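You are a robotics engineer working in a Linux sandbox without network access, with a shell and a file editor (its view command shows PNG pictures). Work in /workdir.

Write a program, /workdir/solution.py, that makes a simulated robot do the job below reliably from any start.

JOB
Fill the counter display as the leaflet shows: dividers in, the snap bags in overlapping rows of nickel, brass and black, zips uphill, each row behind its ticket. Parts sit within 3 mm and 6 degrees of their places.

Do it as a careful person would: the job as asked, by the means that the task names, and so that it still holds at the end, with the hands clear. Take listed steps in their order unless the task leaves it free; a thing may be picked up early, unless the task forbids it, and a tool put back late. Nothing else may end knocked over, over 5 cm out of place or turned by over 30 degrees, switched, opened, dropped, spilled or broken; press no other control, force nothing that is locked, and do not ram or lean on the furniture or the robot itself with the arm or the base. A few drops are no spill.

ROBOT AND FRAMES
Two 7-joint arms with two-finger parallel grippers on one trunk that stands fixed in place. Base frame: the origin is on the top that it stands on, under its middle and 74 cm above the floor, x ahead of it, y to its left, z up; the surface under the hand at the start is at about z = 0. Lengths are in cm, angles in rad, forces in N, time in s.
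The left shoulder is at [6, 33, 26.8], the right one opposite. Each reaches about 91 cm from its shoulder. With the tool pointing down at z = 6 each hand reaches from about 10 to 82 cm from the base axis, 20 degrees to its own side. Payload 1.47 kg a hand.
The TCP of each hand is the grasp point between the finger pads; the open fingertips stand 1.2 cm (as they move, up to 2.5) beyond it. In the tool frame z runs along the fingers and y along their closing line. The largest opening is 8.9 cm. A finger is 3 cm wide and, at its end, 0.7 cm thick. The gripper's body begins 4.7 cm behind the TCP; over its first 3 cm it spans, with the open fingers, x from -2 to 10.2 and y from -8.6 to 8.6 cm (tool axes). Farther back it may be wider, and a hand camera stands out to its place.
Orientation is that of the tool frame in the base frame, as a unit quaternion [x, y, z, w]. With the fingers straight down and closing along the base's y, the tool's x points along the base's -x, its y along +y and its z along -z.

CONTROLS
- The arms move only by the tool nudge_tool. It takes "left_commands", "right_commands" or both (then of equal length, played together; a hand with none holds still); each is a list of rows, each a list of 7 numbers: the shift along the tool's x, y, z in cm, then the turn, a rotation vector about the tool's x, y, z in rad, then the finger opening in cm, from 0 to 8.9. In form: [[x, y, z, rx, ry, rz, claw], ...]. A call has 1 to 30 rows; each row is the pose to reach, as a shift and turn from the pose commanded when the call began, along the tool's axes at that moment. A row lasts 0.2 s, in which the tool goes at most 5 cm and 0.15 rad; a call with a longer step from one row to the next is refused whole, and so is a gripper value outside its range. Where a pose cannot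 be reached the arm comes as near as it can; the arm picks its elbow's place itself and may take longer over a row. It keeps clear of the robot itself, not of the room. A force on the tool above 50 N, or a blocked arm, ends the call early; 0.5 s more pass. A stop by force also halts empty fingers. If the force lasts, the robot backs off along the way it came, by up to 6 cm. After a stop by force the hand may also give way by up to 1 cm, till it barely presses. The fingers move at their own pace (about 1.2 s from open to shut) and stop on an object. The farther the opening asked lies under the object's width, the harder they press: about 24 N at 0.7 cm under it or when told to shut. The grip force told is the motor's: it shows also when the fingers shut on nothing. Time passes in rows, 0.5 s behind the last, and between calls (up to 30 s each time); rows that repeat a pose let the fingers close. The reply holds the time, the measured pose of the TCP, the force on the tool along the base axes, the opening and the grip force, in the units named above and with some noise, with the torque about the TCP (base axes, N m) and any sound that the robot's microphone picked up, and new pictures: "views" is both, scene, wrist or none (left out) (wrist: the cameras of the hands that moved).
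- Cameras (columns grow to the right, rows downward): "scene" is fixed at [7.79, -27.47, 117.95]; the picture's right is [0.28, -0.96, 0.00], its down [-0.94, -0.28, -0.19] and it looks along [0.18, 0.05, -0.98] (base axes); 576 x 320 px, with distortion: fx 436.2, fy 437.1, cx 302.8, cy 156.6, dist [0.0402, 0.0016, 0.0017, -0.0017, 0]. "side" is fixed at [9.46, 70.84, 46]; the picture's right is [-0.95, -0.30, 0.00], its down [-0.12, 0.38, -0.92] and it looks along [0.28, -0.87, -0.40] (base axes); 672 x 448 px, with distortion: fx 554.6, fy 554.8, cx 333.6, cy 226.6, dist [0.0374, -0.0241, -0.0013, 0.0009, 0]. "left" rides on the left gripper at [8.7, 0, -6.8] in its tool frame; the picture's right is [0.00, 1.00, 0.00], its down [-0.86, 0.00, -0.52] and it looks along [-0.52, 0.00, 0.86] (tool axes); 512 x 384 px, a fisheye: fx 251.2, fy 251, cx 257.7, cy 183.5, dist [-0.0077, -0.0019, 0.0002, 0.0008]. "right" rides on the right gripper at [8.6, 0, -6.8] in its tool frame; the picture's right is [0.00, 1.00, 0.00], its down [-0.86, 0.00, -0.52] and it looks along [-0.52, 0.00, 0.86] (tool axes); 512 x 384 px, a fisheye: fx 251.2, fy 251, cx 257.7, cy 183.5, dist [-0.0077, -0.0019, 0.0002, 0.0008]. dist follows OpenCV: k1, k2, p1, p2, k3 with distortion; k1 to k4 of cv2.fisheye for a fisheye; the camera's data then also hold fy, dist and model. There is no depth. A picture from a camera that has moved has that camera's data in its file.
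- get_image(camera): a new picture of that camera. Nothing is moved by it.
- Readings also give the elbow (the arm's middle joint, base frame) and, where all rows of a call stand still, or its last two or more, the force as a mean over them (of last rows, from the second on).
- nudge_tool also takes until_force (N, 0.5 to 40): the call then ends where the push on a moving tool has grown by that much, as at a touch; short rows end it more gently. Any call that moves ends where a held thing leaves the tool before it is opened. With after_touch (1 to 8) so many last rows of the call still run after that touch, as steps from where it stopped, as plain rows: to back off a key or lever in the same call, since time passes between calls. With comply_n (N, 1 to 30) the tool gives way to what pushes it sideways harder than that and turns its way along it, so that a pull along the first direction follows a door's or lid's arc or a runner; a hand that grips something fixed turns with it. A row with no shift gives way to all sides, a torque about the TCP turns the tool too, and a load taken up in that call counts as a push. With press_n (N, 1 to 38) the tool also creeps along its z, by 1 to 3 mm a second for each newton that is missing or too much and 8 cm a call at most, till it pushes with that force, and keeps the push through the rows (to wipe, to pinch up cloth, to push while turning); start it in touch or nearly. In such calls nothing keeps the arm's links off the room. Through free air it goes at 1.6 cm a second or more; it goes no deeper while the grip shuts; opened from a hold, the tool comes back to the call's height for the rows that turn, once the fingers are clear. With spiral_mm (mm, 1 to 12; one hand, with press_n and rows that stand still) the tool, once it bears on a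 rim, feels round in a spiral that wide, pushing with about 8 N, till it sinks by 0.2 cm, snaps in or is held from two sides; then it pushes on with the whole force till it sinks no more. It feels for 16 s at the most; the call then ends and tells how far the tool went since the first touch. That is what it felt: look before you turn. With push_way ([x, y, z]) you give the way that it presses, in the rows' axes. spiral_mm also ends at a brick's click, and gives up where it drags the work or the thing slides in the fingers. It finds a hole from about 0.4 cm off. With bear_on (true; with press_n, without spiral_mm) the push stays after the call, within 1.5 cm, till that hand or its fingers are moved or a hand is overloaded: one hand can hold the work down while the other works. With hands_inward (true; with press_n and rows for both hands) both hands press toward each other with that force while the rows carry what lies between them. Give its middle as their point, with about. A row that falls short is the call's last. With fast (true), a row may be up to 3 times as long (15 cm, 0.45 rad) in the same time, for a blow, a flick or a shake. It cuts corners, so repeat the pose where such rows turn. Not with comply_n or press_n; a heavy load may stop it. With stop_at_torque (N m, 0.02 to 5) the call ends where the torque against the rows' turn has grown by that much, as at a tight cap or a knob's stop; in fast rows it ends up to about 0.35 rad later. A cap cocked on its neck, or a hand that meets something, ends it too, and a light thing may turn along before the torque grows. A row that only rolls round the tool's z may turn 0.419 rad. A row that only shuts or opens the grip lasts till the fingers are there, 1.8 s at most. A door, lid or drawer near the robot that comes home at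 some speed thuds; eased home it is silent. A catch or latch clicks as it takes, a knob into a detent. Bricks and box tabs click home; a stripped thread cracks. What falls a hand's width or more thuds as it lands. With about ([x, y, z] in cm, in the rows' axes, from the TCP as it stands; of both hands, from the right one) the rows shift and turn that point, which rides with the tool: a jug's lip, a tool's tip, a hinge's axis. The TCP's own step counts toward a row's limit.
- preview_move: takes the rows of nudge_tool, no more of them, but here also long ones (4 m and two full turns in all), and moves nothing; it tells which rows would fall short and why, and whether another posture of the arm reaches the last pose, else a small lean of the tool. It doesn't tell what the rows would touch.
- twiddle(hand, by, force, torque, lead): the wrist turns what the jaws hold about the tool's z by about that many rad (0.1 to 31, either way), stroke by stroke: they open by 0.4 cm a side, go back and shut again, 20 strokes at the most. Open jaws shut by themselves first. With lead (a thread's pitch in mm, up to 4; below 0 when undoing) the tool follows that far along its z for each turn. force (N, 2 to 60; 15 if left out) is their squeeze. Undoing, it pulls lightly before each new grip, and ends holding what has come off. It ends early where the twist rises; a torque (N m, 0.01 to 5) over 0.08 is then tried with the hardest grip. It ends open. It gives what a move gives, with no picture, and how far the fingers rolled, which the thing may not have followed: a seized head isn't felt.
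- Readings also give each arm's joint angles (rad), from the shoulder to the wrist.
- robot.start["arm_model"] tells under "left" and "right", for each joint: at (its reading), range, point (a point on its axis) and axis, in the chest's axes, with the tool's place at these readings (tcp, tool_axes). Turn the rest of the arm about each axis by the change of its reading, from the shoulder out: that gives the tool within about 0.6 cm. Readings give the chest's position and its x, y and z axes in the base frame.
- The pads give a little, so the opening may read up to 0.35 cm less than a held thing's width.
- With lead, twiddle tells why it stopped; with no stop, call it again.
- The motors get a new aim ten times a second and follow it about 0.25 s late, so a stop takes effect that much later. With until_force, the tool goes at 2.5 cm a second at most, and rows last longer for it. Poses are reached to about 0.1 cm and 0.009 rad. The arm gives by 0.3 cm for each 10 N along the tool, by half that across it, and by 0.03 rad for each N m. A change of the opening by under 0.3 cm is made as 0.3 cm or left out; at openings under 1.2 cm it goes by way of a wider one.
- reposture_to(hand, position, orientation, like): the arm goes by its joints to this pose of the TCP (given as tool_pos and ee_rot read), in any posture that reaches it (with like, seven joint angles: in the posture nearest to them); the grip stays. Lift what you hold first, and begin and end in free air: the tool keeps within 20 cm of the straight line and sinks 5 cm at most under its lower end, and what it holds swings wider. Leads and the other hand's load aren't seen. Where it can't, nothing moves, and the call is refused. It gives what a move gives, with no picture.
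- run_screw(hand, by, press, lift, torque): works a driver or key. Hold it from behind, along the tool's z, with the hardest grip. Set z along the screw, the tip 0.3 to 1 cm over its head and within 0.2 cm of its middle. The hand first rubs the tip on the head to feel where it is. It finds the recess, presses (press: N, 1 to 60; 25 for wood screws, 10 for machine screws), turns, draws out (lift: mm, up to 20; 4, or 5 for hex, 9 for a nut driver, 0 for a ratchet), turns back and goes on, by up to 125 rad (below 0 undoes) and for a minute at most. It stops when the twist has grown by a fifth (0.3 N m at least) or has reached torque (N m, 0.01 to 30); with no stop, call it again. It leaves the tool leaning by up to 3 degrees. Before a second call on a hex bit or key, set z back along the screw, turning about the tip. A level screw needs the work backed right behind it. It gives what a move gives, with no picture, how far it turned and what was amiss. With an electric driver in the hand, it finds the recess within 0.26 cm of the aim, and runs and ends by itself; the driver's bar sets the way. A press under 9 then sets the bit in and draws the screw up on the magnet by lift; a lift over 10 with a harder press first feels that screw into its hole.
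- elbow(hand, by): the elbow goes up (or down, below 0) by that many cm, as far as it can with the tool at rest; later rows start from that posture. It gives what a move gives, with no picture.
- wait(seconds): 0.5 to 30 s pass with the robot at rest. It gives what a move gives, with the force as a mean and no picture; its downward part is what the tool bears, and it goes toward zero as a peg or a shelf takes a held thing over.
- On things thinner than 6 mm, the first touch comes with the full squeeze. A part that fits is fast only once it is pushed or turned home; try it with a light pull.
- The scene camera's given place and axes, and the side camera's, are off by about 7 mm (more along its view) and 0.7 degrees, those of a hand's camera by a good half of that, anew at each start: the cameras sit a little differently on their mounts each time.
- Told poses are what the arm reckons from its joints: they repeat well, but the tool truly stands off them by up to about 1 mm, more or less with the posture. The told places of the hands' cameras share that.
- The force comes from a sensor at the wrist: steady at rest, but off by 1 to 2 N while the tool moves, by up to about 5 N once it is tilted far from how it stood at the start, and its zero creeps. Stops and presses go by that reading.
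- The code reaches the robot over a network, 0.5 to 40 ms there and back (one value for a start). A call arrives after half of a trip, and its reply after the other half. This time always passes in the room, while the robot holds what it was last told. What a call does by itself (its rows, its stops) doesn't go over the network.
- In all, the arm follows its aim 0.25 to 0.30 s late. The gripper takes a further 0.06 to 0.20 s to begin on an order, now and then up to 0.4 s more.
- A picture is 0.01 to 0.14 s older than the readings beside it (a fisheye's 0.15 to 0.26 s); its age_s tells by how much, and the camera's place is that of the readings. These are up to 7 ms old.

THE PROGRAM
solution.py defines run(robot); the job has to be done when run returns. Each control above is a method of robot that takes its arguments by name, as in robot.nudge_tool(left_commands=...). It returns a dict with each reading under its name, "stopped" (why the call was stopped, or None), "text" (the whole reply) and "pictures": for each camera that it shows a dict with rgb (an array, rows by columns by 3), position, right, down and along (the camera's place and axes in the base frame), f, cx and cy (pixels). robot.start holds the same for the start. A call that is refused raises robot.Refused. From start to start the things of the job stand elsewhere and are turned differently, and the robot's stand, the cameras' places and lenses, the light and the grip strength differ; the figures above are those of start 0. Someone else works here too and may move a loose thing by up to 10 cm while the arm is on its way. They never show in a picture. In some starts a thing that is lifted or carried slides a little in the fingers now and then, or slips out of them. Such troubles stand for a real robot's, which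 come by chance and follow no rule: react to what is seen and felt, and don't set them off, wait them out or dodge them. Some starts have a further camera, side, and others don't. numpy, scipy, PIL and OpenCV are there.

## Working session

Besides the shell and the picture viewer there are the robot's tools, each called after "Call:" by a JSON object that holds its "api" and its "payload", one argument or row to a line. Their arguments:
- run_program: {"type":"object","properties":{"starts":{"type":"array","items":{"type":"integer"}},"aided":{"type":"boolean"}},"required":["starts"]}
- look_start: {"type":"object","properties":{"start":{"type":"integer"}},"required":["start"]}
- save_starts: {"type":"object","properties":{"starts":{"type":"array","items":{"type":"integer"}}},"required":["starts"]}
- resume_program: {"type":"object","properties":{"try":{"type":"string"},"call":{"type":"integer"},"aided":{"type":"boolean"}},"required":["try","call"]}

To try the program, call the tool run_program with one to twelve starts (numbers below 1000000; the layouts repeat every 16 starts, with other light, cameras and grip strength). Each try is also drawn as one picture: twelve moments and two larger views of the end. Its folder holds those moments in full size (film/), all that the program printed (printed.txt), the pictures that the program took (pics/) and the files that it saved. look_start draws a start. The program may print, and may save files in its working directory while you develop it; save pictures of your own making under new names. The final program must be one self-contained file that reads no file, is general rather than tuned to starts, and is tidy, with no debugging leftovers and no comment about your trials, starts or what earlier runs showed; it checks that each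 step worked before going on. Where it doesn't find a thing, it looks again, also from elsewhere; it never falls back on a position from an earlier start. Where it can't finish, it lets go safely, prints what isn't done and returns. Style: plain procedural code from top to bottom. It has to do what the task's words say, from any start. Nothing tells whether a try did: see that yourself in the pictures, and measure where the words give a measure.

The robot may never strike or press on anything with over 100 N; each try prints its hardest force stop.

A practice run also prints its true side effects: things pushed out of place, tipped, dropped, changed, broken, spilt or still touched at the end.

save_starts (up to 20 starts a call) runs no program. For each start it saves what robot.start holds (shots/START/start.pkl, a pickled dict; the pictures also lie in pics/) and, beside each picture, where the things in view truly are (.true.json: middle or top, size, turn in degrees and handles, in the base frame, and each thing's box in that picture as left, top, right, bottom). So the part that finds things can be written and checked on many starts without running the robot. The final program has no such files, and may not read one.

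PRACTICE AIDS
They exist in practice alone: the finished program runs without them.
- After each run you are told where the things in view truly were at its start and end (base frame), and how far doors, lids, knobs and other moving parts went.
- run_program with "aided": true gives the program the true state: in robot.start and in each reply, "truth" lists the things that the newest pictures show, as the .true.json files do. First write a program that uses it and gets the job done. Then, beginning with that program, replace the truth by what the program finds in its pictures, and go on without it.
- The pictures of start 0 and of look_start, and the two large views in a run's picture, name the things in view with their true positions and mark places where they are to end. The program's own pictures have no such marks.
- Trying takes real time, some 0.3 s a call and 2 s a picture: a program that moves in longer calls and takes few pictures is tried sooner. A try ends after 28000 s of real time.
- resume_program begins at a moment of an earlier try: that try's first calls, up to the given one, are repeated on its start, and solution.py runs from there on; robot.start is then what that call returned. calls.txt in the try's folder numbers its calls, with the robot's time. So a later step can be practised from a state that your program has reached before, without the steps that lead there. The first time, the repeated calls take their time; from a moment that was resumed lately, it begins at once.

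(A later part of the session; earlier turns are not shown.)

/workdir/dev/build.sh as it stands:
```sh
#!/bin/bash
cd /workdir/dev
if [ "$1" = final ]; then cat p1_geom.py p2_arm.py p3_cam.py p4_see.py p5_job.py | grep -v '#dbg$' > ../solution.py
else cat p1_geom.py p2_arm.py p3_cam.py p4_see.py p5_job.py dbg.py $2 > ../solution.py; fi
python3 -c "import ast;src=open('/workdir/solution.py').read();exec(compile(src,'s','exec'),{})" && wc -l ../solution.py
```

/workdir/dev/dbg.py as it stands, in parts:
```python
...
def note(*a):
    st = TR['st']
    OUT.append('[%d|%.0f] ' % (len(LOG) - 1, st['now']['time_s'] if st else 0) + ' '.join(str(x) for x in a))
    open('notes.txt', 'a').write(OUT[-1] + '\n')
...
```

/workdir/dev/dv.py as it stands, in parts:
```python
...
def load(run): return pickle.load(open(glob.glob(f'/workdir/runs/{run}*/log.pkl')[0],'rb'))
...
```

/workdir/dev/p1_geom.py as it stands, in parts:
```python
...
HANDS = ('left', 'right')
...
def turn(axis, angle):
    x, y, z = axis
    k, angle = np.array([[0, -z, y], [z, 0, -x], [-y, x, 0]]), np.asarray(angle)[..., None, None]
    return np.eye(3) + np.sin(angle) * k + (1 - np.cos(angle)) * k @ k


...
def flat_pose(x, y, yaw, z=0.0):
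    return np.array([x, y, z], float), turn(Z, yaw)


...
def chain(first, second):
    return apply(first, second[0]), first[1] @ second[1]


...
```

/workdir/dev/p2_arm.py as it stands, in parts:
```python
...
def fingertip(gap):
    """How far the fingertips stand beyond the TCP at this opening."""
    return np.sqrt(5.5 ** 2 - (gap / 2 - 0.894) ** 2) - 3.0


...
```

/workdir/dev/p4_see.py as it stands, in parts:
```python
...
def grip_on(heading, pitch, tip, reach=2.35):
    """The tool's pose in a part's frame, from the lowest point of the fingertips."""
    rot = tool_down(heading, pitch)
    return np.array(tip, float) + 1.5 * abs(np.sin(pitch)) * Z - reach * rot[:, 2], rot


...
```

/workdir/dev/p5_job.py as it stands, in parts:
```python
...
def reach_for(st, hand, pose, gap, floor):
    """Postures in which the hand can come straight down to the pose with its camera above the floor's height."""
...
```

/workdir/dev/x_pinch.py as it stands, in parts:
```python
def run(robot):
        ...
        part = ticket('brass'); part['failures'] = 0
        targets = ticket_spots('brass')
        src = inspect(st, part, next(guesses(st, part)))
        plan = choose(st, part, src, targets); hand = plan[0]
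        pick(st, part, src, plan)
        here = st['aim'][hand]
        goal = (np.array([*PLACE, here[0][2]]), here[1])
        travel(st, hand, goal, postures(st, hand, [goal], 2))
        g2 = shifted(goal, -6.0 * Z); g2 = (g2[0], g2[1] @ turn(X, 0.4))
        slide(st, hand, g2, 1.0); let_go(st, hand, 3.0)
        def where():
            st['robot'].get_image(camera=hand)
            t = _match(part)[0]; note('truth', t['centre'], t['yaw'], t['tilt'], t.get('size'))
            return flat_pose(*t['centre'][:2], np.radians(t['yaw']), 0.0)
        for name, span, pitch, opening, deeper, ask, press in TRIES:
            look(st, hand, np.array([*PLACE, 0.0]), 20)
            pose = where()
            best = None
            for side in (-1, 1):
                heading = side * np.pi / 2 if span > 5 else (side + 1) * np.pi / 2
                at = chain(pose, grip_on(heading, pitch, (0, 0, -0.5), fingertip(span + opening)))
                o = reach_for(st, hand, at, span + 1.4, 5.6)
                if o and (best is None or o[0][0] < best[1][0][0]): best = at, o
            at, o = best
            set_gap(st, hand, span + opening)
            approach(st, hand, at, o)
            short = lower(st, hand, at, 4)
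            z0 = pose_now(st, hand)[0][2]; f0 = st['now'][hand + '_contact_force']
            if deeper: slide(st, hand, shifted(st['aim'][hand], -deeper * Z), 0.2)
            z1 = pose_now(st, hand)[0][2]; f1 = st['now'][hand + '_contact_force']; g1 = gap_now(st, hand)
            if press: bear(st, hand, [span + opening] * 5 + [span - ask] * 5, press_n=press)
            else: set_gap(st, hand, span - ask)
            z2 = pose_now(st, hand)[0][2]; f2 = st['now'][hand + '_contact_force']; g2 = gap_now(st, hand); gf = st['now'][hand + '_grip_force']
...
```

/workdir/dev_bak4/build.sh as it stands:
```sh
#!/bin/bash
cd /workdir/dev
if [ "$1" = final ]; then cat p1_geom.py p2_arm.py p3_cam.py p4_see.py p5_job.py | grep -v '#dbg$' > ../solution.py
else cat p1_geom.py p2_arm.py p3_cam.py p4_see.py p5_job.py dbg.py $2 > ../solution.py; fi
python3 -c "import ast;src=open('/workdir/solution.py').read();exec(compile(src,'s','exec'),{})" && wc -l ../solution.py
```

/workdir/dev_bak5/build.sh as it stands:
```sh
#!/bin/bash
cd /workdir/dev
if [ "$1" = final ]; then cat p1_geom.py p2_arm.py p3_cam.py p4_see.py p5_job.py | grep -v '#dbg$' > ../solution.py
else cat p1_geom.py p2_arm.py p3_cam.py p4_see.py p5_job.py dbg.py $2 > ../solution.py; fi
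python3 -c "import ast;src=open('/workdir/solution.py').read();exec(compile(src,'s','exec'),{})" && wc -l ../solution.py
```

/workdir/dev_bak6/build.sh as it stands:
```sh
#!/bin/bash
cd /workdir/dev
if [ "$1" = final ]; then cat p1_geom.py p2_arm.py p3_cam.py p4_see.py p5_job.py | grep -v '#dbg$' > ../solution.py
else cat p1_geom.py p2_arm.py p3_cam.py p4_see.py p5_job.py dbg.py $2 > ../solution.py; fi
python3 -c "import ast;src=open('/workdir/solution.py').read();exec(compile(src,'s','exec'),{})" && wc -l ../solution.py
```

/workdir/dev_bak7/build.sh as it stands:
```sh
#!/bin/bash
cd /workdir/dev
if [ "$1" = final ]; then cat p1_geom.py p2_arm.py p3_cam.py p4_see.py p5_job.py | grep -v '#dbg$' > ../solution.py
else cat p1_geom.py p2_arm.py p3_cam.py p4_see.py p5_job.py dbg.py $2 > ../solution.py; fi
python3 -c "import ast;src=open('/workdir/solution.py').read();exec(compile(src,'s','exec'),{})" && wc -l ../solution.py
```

```bash
cd /workdir; for d in runs/036*; do echo $d; grep -E "TRY|truth|GAVE|STOP" $d/notes.txt | cut -c1-200; done
```

```text
runs/036_start133
[9|64] truth [49.5, 2.6, 0.1] -98.0 90 [6.0, 0.2, 3.6]
[9|75] STOP nudge_tool stopped in row 4 (right hand): the held thing left the tool; the commanded pose is now the measured one
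[9|76] TRY A short 0.56 z 1.98 1.97 2.28 F 1.1 2.6 7.3 gap 6.67 5.81 5.61 grip 2.5 tip z 0.16
[9|76] truth [49.5, 2.5, 0.1] -98.0 90 [6.0, 0.2, 3.6]
[10|83] truth [49.5, 2.5, 0.1] -98.0 90 [6.0, 0.2, 3.6]
[10|96] STOP nudge_tool stopped in row 4 (right hand): the held thing left the tool; the commanded pose is now the measured one
[10|97] TRY B short 0.59 z 2.01 1.98 2.19 F 0.4 7.4 10.5 gap 6.77 5.84 4.69 grip 5.2 tip z 0.08
[10|97] truth [49.4, 2.5, 0.1] -98.0 90 [6.0, 0.2, 3.6]
[11|106] truth [49.5, 2.4, 0.1] -98.0 90 [6.0, 0.2, 3.6]
[11|119] STOP nudge_tool stopped in row 5 (right hand): the held thing left the tool; the commanded pose is now the measured one
[11|120] TRY C short 0.59 z 2.01 2.01 2.20 F 0.9 0.9 15.0 gap 6.63 5.81 5.54 grip 6.1 tip z 0.08
[11|120] truth [49.4, 2.4, 0.1] -98.0 90 [6.0, 0.2, 3.6]
[12|128] truth [49.4, 2.4, 0.1] -98.0 90 [6.0, 0.2, 3.6]
[12|140] STOP nudge_tool stopped in row 4 (right hand): the held thing left the tool; the commanded pose is now the measured one
[12|142] TRY C2 short 0.65 z 1.94 1.84 2.36 F 0.6 6.0 12.6 gap 7.23 5.61 5.48 grip 3.1 tip z 0.20
[12|142] truth [49.2, 2.3, 0.1] -98.0 90 [6.0, 0.2, 3.6]
[13|150] truth [49.1, 2.1, 0.1] -98.0 90 [6.0, 0.2, 3.6]
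[13|163] STOP nudge_tool stopped in row 4 (right hand): the held thing left the tool; the commanded pose is now the measured one
[13|164] TRY D short 0.56 z 2.40 2.39 2.52 F 1.1 2.2 6.0 gap 4.49 3.46 3.33 grip 4.7 tip z 0.08
[13|164] truth [49.2, 2.1, 0.1] -98.0 90 [6.0, 0.2, 3.6]
[14|174] truth [49.2, 2.1, 0.1] -98.0 90 [6.0, 0.2, 3.6]
[14|188] STOP nudge_tool stopped in row 4 (right hand): the held thing left the tool; the commanded pose is now the measured one
[14|189] TRY D2 short 0.55 z 2.39 2.38 2.57 F 0.6 6.9 9.2 gap 4.46 3.43 3.17 grip 8.4 tip z 0.13
[14|189] truth [49.4, 1.9, 0.1] -98.0 90 [6.0, 0.2, 3.6]
[15|198] truth [49.8, 1.9, 0.1] -98.0 90 [6.0, 0.2, 3.6]
runs/036_start21
[9|62] truth [50.8, 2.8, 1.8] -97.0 0 [6.0, 0.2, 3.6]
[9|76] TRY A short 0.57 z 1.99 1.99 2.17 F 0.6 2.2 5.5 gap 6.72 6.0 6.0 grip 8.6 tip z 0.09
[9|76] truth [50.8, 2.7, 3.6] -97.0 0 [6.0, 0.2, 3.6]
[10|84] truth [50.8, 2.7, 1.8] -97.0 0 [6.0, 0.2, 3.6]
[10|99] TRY B short 0.64 z 2.06 1.97 2.19 F -0.2 5.2 7.7 gap 6.76 6.0 6.0 grip 8.7 tip z 0.11
[10|99] truth [50.7, 2.7, 3.3] -97.0 0 [6.0, 0.2, 3.6]
[11|107] truth [50.6, 2.6, 1.8] -97.0 0 [6.0, 0.2, 3.6]
[11|121] TRY C short 0.58 z 2.00 2.00 2.19 F 0.8 0.8 15.7 gap 6.76 6.0 6.0 grip 9.1 tip z 0.11
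[11|121] truth [50.5, 2.5, 2.8] -97.0 0 [6.0, 0.2, 3.6]
[12|128] truth [50.8, 2.9, 1.8] -97.0 0 [6.0, 0.2, 3.6]
[12|142] TRY C2 short 0.63 z 1.92 1.91 2.18 F 0.5 4.8 9.4 gap 7.08 6.0 6.0 grip 13.3 tip z 0.10
[12|142] truth [50.7, 2.8, 3.2] -97.0 0 [6.0, 0.2, 3.6]
[13|150] truth [49.0, 3.0, 0.1] -97.0 90 [6.0, 0.2, 3.6]
[13|163] STOP nudge_tool stopped in row 4 (right hand): the held thing left the tool; the commanded pose is now the measured one
[13|164] TRY D short 0.60 z 2.44 2.43 2.64 F 0.5 2.2 5.3 gap 4.44 3.44 3.32 grip 3.0 tip z 0.20
[13|164] truth [49.2, 2.9, 0.1] -97.0 90 [6.0, 0.2, 3.6]
[14|174] truth [49.2, 2.9, 0.1] -97.0 90 [6.0, 0.2, 3.6]
[14|188] STOP nudge_tool stopped in row 4 (right hand): the held thing left the tool; the commanded pose is now the measured one
[14|189] TRY D2 short 0.58 z 2.42 2.40 2.62 F 0.7 7.5 9.5 gap 4.4 3.36 3.12 grip 6.8 tip z 0.18
[14|189] truth [49.5, 2.8, 0.1] -97.0 90 [6.0, 0.2, 3.6]
[15|198] truth [49.9, 2.8, 0.1] -97.0 90 [6.0, 0.2, 3.6]
```

```bash
cd /workdir; python3 - <<'E'
import re
s=open('dev/x_pinch.py').read()
s=s.replace("turn(X, 0.4)","turn(X, 0.7)").replace("-6.0 * Z","-4.5 * Z")
s=s.replace("            at, o = best\n","            if not best: note('unreachable', name); continue\n            at, o = best\n")
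s=s[:s.index('TRIES = ')]+"""TRIES = [('E', 6.0, -0.4, 0.7, 0.1, 0.35, 0), ('E2', 6.0, -0.4, 0.7, 0.4, 0.35, 0), ('F', 6.0, -0.8, 0.7, 0.1, 0.35, 0), ('F2', 6.0, -0.8, 0.7, 0.4, 0.35, 0),
         ('G', 6.0, -0.15, 0.7, 0.2, 0.35, 0), ('H', 6.0, 0, 0.7, 0.1, 0.15, 0), ('I', 6.0, -0.6, 0.7, 0.2, 0.5, 0), ('J', 6.0, -0.6, 0.7, 0.2, 0.2, 0)]
"""
open('dev/x_pinch.py','w').write(s)
E
dev/build.sh dev x_pinch.py
```

```text
1889 ../solution.py
```

Call:
{"api": "run_program", "payload": {
  "starts": [133,21],
  "aided": true
}}

```text
start 133: the program ran to its end; ended at 81 s after 73 calls; force stops 0; side effects: none; picture: runs/037_start133/film.png
truly, at the start (base frame, cm): counter display middle [33.0, -19.9, 2.3], turned -89.0 degrees; nickel snap bag middle [16.9, -6.1, 0.9], turned 177.0 degrees; nickel snap bag middle [37.6, 9.1, 0.9], turned -104.0 degrees; nickel snap bag middle [17.0, -60.4, 0.9], turned 118.0 degrees; brass snap bag middle [10.6, 12.6, 0.9], turned -116.0 degrees; brass snap bag middle [36.9, -2.5, 0.9], turned -81.0 degrees; brass snap bag middle [20.4, -40.4, 0.9], turned -96.0 degrees; black snap bag middle [25.3, 11.5, 0.9], turned -88.0 degrees; black snap bag middle [24.8, 19.2, 0.9], turned -88.0 degrees; black snap bag middle [18.1, -50.8, 0.9], turned -73.0 degrees; row divider middle [40.1, -45.4, 2.7], turned 2.0 degrees; row divider middle [43.7, -45.3, 2.7], turned 2.0 degrees; nickel ticket middle [32.5, -57.6, 2.2], turned -93.0 degrees; brass ticket middle [33.2, -42.1, 2.2], turned -93.0 degrees; black ticket middle [32.8, -49.8, 2.2], turned -93.0 degrees; counter display leaflet middle [60.7, -26.7, 13.3], turned -83.0 degrees
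truly, at the end (base frame, cm): counter display middle [33.0, -19.9, 2.3], turned -89.0 degrees; nickel snap bag middle [16.9, -6.1, 0.9], turned 177.0 degrees; nickel snap bag middle [37.6, 9.1, 0.9], turned -104.0 degrees; nickel snap bag middle [17.0, -60.4, 0.9], turned 118.0 degrees; brass snap bag middle [10.6, 12.6, 0.9], turned -116.0 degrees; brass snap bag middle [36.9, -2.5, 0.9], turned -81.0 degrees; brass snap bag middle [20.4, -40.4, 0.9], turned -96.0 degrees; black snap bag middle [25.3, 11.5, 0.9], turned -88.0 degrees; black snap bag middle [24.8, 19.2, 0.9], turned -88.0 degrees; black snap bag middle [18.1, -50.8, 0.9], turned -73.0 degrees; row divider middle [40.1, -45.4, 2.7], turned 2.0 degrees; row divider middle [43.7, -45.3, 2.7], turned 2.0 degrees; nickel ticket middle [33.3, -57.6, 2.2], turned -90.0 degrees; brass ticket middle [52.4, -1.5, 0.1], turned -99.0 degrees; black ticket middle [33.3, -49.9, 2.2], turned -90.0 degrees; stock carton middle [37.0, 32.0, 3.0], turned -90.0 degrees
real 135 s, 17 pictures, 0 done

start 21: the program ran to its end; ended at 169 s after 136 calls; force stops 0; side effects: none; picture: runs/037_start21/film.png
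truly, at the start (base frame, cm): counter display middle [33.0, -19.9, 2.3], turned -89.0 degrees; nickel snap bag middle [16.9, -6.1, 0.9], turned 177.0 degrees; nickel snap bag middle [37.6, 9.1, 0.9], turned -104.0 degrees; nickel snap bag middle [17.0, -60.4, 0.9], turned 118.0 degrees; brass snap bag middle [10.6, 12.6, 0.9], turned -116.0 degrees; brass snap bag middle [36.9, -2.5, 0.9], turned -81.0 degrees; brass snap bag middle [20.4, -40.4, 0.9], turned -96.0 degrees; black snap bag middle [25.3, 11.5, 0.9], turned -88.0 degrees; black snap bag middle [24.8, 19.2, 0.9], turned -88.0 degrees; black snap bag middle [18.1, -50.8, 0.9], turned -73.0 degrees; row divider middle [40.1, -45.4, 2.7], turned 2.0 degrees; row divider middle [43.7, -45.3, 2.7], turned 2.0 degrees; nickel ticket middle [32.5, -57.6, 2.2], turned -93.0 degrees; brass ticket middle [33.2, -42.1, 2.2], turned -93.0 degrees; black ticket middle [32.8, -49.8, 2.2], turned -93.0 degrees; counter display leaflet middle [60.7, -26.7, 13.3], turned -83.0 degrees
truly, at the end (base frame, cm): counter display middle [33.0, -19.9, 2.3], turned -89.0 degrees; nickel snap bag middle [16.9, -6.1, 0.9], turned 177.0 degrees; nickel snap bag middle [37.6, 9.1, 0.9], turned -104.0 degrees; nickel snap bag middle [17.0, -60.4, 0.9], turned 118.0 degrees; brass snap bag middle [10.6, 12.6, 0.9], turned -116.0 degrees; brass snap bag middle [36.9, -2.5, 0.9], turned -81.0 degrees; brass snap bag middle [20.4, -40.4, 0.9], turned -96.0 degrees; black snap bag middle [25.3, 11.5, 0.9], turned -88.0 degrees; black snap bag middle [24.8, 19.2, 0.9], turned -88.0 degrees; black snap bag middle [18.1, -50.8, 0.9], turned -73.0 degrees; row divider middle [40.1, -45.4, 2.7], turned 2.0 degrees; row divider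 middle [43.7, -45.3, 2.7], turned 2.0 degrees; nickel ticket middle [32.5, -57.6, 2.2], turned -93.0 degrees; brass ticket middle [53.5, -1.9, 0.1], turned -149.0 degrees; black ticket middle [32.8, -49.8, 2.2], turned -93.0 degrees; counter display leaflet middle [61.3, -27.8, 13.3], turned -84.0 degrees
real 235 s, 17 pictures, 0 done
```

```bash
cd /workdir; for d in runs/037*; do echo $d; grep -E "TRY|truth|GAVE|unreach" $d/notes.txt | cut -c1-200; done
```

```text
runs/037_start133
[9|67] truth [52.4, -1.5, 0.1] -99.0 90 [6.0, 0.2, 3.6]
[9|67] unreachable E
[10|69] truth [52.4, -1.5, 0.1] -99.0 90 [6.0, 0.2, 3.6]
[10|69] unreachable E2
[11|71] truth [52.4, -1.5, 0.1] -99.0 90 [6.0, 0.2, 3.6]
[11|71] unreachable F
[12|73] truth [52.4, -1.5, 0.1] -99.0 90 [6.0, 0.2, 3.6]
[12|73] unreachable F2
[13|75] truth [52.4, -1.5, 0.1] -99.0 90 [6.0, 0.2, 3.6]
[13|75] unreachable G
[14|77] truth [52.4, -1.5, 0.1] -99.0 90 [6.0, 0.2, 3.6]
[14|77] unreachable H
[15|79] truth [52.4, -1.5, 0.1] -99.0 90 [6.0, 0.2, 3.6]
[15|79] unreachable I
[16|81] truth [52.4, -1.5, 0.1] -99.0 90 [6.0, 0.2, 3.6]
[16|81] unreachable J
runs/037_start21
[9|67] truth [53.4, -1.5, 0.1] -148.0 90 [6.0, 0.2, 3.6]
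[9|67] unreachable E
[10|69] truth [53.4, -1.5, 0.1] -148.0 90 [6.0, 0.2, 3.6]
[10|69] unreachable E2
[11|71] truth [53.4, -1.5, 0.1] -148.0 90 [6.0, 0.2, 3.6]
[11|82] TRY F short 0.59 z 2.50 2.49 2.61 F 1.7 3.1 6.2 gap 6.68 6.0 6.0 grip 8.0 tip z 0.53
[11|82] truth [53.4, -1.7, 1.9] -148.0 90 [6.0, 0.2, 3.6]
[12|89] truth [53.4, -1.6, 0.1] -148.0 90 [6.0, 0.2, 3.6]
[12|101] TRY F2 short 0.59 z 2.50 2.48 2.60 F 2.0 9.1 9.4 gap 6.72 6.0 6.0 grip 8.3 tip z 0.52
[12|101] truth [53.5, -1.8, 1.6] -148.0 90 [6.0, 0.2, 3.6]
[13|107] truth [53.5, -1.8, 0.1] -148.0 90 [6.0, 0.2, 3.6]
[13|107] unreachable G
[14|109] truth [53.5, -1.8, 0.1] -148.0 90 [6.0, 0.2, 3.6]
[14|125] TRY H short 0.61 z 2.03 2.02 2.16 F 0.7 2.0 4.6 gap 6.64 6.0 6.0 grip 3.5 tip z 0.08
[14|125] truth [53.4, -1.8, 1.8] -148.0 90 [6.0, 0.2, 3.6]
[15|136] truth [53.4, -1.7, 0.1] -148.0 90 [6.0, 0.2, 3.6]
[15|147] TRY I short 0.59 z 2.52 2.51 2.65 F 1.7 5.3 6.9 gap 6.68 6.0 6.0 grip 15.3 tip z 0.57
[15|147] truth [53.5, -1.9, 1.8] -148.0 90 [6.0, 0.2, 3.6]
[16|153] truth [53.5, -1.8, 0.1] -148.0 90 [6.0, 0.2, 3.6]
[16|165] TRY J short 0.59 z 2.52 2.51 2.62 F 1.5 5.2 6.4 gap 6.72 6.0 6.0 grip 4.8 tip z 0.54
[16|165] truth [53.5, -2.0, 1.7] -149.0 90 [6.0, 0.2, 3.6]
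```

```bash
cd /workdir; python3 - <<'E'
s=open('dev/x_pinch.py').read()
s=s[:s.index('PLACE = ')]+"""PLACE = (45, 8)
TRIES = [('H', 6.0, 0, 0.7, 0.1, 0.15, 0), ('A', 6.0, 0, 0.7, 0.1, 0.35, 0), ('E', 6.0, -0.3, 0.7, 0.1, 0.35, 0), ('E2', 6.0, -0.3, 0.7, 0.1, 0.5, 0),
         ('F', 6.0, -0.5, 0.7, 0.1, 0.5, 0), ('F2', 6.0, -0.5, 1.2, 0.0, 0.5, 0), ('I', 6.0, -0.7, 1.2, 0.0, 0.5, 0), ('J', 6.0, -0.7, 1.2, 0.0, 0.3, 0), ('H', 6.0, 0, 1.2, 0.0, 0.2, 0)]
"""
open('dev/x_pinch.py','w').write(s)
E
dev/build.sh dev x_pinch.py
```

```text
1889 ../solution.py
```

Call:
{"api": "run_program", "payload": {
  "starts": [133,37],
  "aided": true
}}

```text
start 133: the program ran to its end; ended at 136 s after 115 calls; force stops 0; side effects: none; picture: runs/038_start133/film.png
truly, at the start (base frame, cm): counter display middle [33.0, -19.9, 2.3], turned -89.0 degrees; nickel snap bag middle [16.9, -6.1, 0.9], turned 177.0 degrees; nickel snap bag middle [37.6, 9.1, 0.9], turned -104.0 degrees; nickel snap bag middle [17.0, -60.4, 0.9], turned 118.0 degrees; brass snap bag middle [10.6, 12.6, 0.9], turned -116.0 degrees; brass snap bag middle [36.9, -2.5, 0.9], turned -81.0 degrees; brass snap bag middle [20.4, -40.4, 0.9], turned -96.0 degrees; black snap bag middle [25.3, 11.5, 0.9], turned -88.0 degrees; black snap bag middle [24.8, 19.2, 0.9], turned -88.0 degrees; black snap bag middle [18.1, -50.8, 0.9], turned -73.0 degrees; row divider middle [40.1, -45.4, 2.7], turned 2.0 degrees; row divider middle [43.7, -45.3, 2.7], turned 2.0 degrees; nickel ticket middle [32.5, -57.6, 2.2], turned -93.0 degrees; brass ticket middle [33.2, -42.1, 2.2], turned -93.0 degrees; black ticket middle [32.8, -49.8, 2.2], turned -93.0 degrees; counter display leaflet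 middle [60.7, -26.7, 13.3], turned -83.0 degrees
truly, at the end (base frame, cm): counter display middle [33.0, -19.9, 2.3], turned -89.0 degrees; nickel snap bag middle [16.9, -6.1, 0.9], turned 177.0 degrees; nickel snap bag middle [37.6, 9.1, 0.9], turned -104.0 degrees; nickel snap bag middle [17.0, -60.4, 0.9], turned 118.0 degrees; brass snap bag middle [10.6, 12.6, 0.9], turned -116.0 degrees; brass snap bag middle [36.9, -2.5, 0.9], turned -81.0 degrees; brass snap bag middle [20.4, -40.4, 0.9], turned -96.0 degrees; black snap bag middle [25.3, 11.5, 0.9], turned -88.0 degrees; black snap bag middle [24.8, 19.2, 0.9], turned -88.0 degrees; black snap bag middle [18.1, -50.8, 0.9], turned -73.0 degrees; row divider middle [40.1, -45.4, 2.7], turned 2.0 degrees; row divider middle [43.7, -45.3, 2.7], turned 2.0 degrees; nickel ticket middle [33.0, -57.7, 2.2], turned -91.0 degrees; brass ticket middle [52.0, 1.8, 0.1], turned -78.0 degrees; black ticket middle [33.4, -49.9, 2.2], turned -91.0 degrees; stock carton middle [37.0, 32.0, 3.0], turned -90.0 degrees
real 186 s, 18 pictures, 0 done

start 37: the program crashed; ended at 43 s after 28 calls; force stops 0; side effects: none; picture: runs/038_start37/film.png
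truly, at the start (base frame, cm): counter display middle [33.0, -19.9, 2.3], turned -89.0 degrees; nickel snap bag middle [16.9, -6.1, 0.9], turned 177.0 degrees; nickel snap bag middle [37.6, 9.1, 0.9], turned -104.0 degrees; nickel snap bag middle [17.0, -60.4, 0.9], turned 118.0 degrees; brass snap bag middle [10.6, 12.6, 0.9], turned -116.0 degrees; brass snap bag middle [36.9, -2.5, 0.9], turned -81.0 degrees; brass snap bag middle [20.4, -40.4, 0.9], turned -96.0 degrees; black snap bag middle [25.3, 11.5, 0.9], turned -88.0 degrees; black snap bag middle [24.8, 19.2, 0.9], turned -88.0 degrees; black snap bag middle [18.1, -50.8, 0.9], turned -73.0 degrees; row divider middle [40.1, -45.4, 2.7], turned 2.0 degrees; row divider middle [43.7, -45.3, 2.7], turned 2.0 degrees; nickel ticket middle [32.5, -57.6, 2.2], turned -93.0 degrees; brass ticket middle [33.2, -42.1, 2.2], turned -93.0 degrees; black ticket middle [32.8, -49.8, 2.2], turned -93.0 degrees; white snap cap middle [27.8, -72.6, 0.9], turned -90.0 degrees
truly, at the end (base frame, cm): counter display middle [33.0, -19.9, 2.3], turned -89.0 degrees; nickel snap bag middle [16.9, -6.1, 0.9], turned 177.0 degrees; nickel snap bag middle [37.6, 9.1, 0.9], turned -104.0 degrees; nickel snap bag middle [17.0, -60.4, 0.9], turned 118.0 degrees; brass snap bag middle [10.6, 12.6, 0.9], turned -116.0 degrees; brass snap bag middle [36.9, -2.5, 0.9], turned -81.0 degrees; brass snap bag middle [20.4, -40.4, 0.9], turned -96.0 degrees; black snap bag middle [25.3, 11.5, 0.9], turned -88.0 degrees; black snap bag middle [24.8, 19.2, 0.9], turned -88.0 degrees; black snap bag middle [18.1, -50.8, 0.9], turned -73.0 degrees; row divider middle [40.1, -45.4, 2.7], turned 2.0 degrees; row divider middle [43.7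, -45.3, 2.7], turned 2.0 degrees; nickel ticket middle [32.5, -57.6, 2.2], turned -93.0 degrees; brass ticket middle [33.2, -42.1, 2.2], turned -93.0 degrees; black ticket middle [32.8, -49.8, 2.2], turned -93.0 degrees; stock carton middle [37.0, 32.0, 3.0], turned -90.0 degrees
real 61 s, 8 pictures, 0 done
Traceback (most recent call last):
  File "solution.py", line 1846, in run
    plan = choose(st, part, src, targets); hand = plan[0]
  File "solution.py", line 1165, in choose
    picks = reach_for(st, hand, chain(source, grip), part['open'], part['camera floor'])
                                ~~~~~^^^^^^^^^^^^^^
  File "solution.py", line 63, in chain
    return apply(first, second[0]), first[1] @ second[1]
           ~~~~~^^^^^^^^^^^^^^^^^^
  File "solution.py", line 59, in apply
    return np.asarray(points, float) @ pose[1].T + pose[0]
                                       ~~~~^^^
TypeError: 'NoneType' object is not subscriptable
```

```bash
cd /workdir; for d in runs/038*; do echo $d; grep -E "TRY|truth|GAVE|unreach" $d/notes.txt | cut -c1-200; done
```

```text
runs/038_start133
[9|64] truth [47.3, 4.8, 0.1] -77.0 90 [6.0, 0.2, 3.6]
[9|78] TRY H short 0.58 z 2.00 2.00 2.18 F 1.0 2.6 6.1 gap 6.73 5.81 5.71 grip 2.7 tip z 0.06
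[9|78] truth [52.2, 2.1, 0.1] -78.0 90 [6.0, 0.2, 3.6]
[10|85] truth [52.2, 2.1, 0.1] -78.0 90 [6.0, 0.2, 3.6]
[10|85] unreachable A
[11|87] truth [52.2, 2.1, 0.1] -78.0 90 [6.0, 0.2, 3.6]
[11|87] unreachable E
[12|89] truth [52.2, 2.1, 0.1] -78.0 90 [6.0, 0.2, 3.6]
[12|89] unreachable E2
[13|91] truth [52.2, 2.1, 0.1] -78.0 90 [6.0, 0.2, 3.6]
[13|91] unreachable F
[14|92] truth [52.2, 2.1, 0.1] -78.0 90 [6.0, 0.2, 3.6]
[14|92] unreachable F2
[15|94] truth [52.2, 2.1, 0.1] -78.0 90 [6.0, 0.2, 3.6]
[15|107] TRY I short 0.58 z 2.41 2.41 2.64 F 0.6 0.6 4.0 gap 7.19 6.01 6.01 grip 13.2 tip z 0.56
[15|107] truth [52.2, 2.0, 1.9] -78.0 90 [6.0, 0.2, 3.6]
[16|115] truth [52.1, 2.0, 0.1] -78.0 90 [6.0, 0.2, 3.6]
[16|128] TRY J short 0.59 z 2.42 2.42 2.63 F 1.1 1.1 3.5 gap 7.03 6.01 6.01 grip 8.0 tip z 0.55
[16|128] truth [52.1, 1.9, 1.9] -78.0 90 [6.0, 0.2, 3.6]
[17|136] truth [52.0, 1.8, 0.1] -78.0 90 [6.0, 0.2, 3.6]
[17|136] unreachable H
runs/038_start37
```

```bash
cd /workdir; cat runs/038_start37/notes.txt | cut -c1-200; cat dev/dv.py; cat > dev/t50.py <<'E'
from dv import *
import pickle
st=pickle.load(open('/workdir/runs/035_start116/st.pkl','rb'))
st['refused']=[]
for p in ((25,-50),(30,-40),(25,-35),(38,-55),(22,-58),(40,-35),(15,-20)):
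  for pitch in (-0.7,-0.5):
    row=''
    for yaw in np.arange(12)*np.pi/6:
        at=chain(flat_pose(*p,yaw,0.12),grip_on(-np.pi/2,pitch,(0,-1.1,-0.6),fingertip(6.0)))
        row+=''.join(h[0] if reach_for(st,h,at,7.4,5.6) else '-' for h in HANDS)+' '
    print(p,pitch,row)
E
cd dev; python3 t50.py
```

```text
[2|18] leaflet 0.85 [ 60.80 -26.64   0.00] -84.0
[6|38] calibrated right 4 [ 0.10  0.43  0.23  0.00 -0.00 -0.00] [ 33.00 -19.92   0.00] -89.50824092133898
[6|38] guesses brass ticket ['0.56 (45,25)', '0.56 (33,-44)', '0.44 (11,9)', '0.43 (11,14)']
[7|43]   plate 0.00 0 [46.90 25.70  0.00] err [-68.42  10.13] -10.0
[7|43]   plate 0.27 3 [30.78 24.47  0.00] err [-66.35  -5.90] 83.0
import pickle,sys,glob,os,time
for f in ('p1_geom','p2_arm','p3_cam','p4_see','p5_job'):
    if os.path.exists(f'/workdir/dev/{f}.py'): exec(compile(open(f'/workdir/dev/{f}.py').read(),f,'exec'))
def note(*a): print(*a)
def truth_error(*a): return ""
truth_in_display=truth_held=truth_error
from cam import save,tile,up
np.set_printoptions(suppress=True,linewidth=200,precision=3)
def load(run): return pickle.load(open(glob.glob(f'/workdir/runs/{run}*/log.pkl')[0],'rb'))
def rect(view,pose,xr,yr,res):
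    a=np.arange(xr[0],xr[1],res); b=np.arange(yr[1],yr[0],-res)
    P=apply(pose,np.stack(np.broadcast_arrays(a[None,:],b[:,None],0.0),-1))
    m=project(view,P).astype(np.float32)
    return cv2.remap(view['rgb'],m[...,0],m[...,1],cv2.INTER_CUBIC)
def label(im,t,col=(255,255,0)):
    im=np.ascontiguousarray(im).copy(); cv2.putText(im,str(t),(3,12),0,0.4,col,1); return im
(25, -50) -0.7 -r -r -r -r -r -r lr -- -- -r -r -r 
(25, -50) -0.5 -r -r -r -r -r -r -r -- -- -r -r -r 
(30, -40) -0.7 -r -r -r -r -r lr lr lr -- -- -r -r 
(30, -40) -0.5 -r -r -r -r -r lr lr lr -- -- -r -r 
(25, -35) -0.7 -r -r -r -r lr lr lr -r -- -- -- -r 
(25, -35) -0.5 -r -r -r -r lr lr lr -r -- -- -- -r 
(38, -55) -0.7 -- -- -r -r -r -r -r -r -r -r -r -- 
(38, -55) -0.5 -r -r -r -r -r -r -r -r -r -r -r -r 
(22, -58) -0.7 -- -- -r -r -r -r -r -- -r -r -r -r 
(22, -58) -0.5 -- -- -r -r -r -r -r -r -r -r -r -r 
(40, -35) -0.7 -r -r -r -- -- lr lr lr lr lr -r -r 
(40, -35) -0.5 -r -r -r -r -r lr lr lr lr lr -r -r 
(15, -20) -0.7 -- -- -r lr lr lr lr lr -r -- -- -- 
(15, -20) -0.5 -- -- -r lr lr lr lr lr -r -- -- -- 
```

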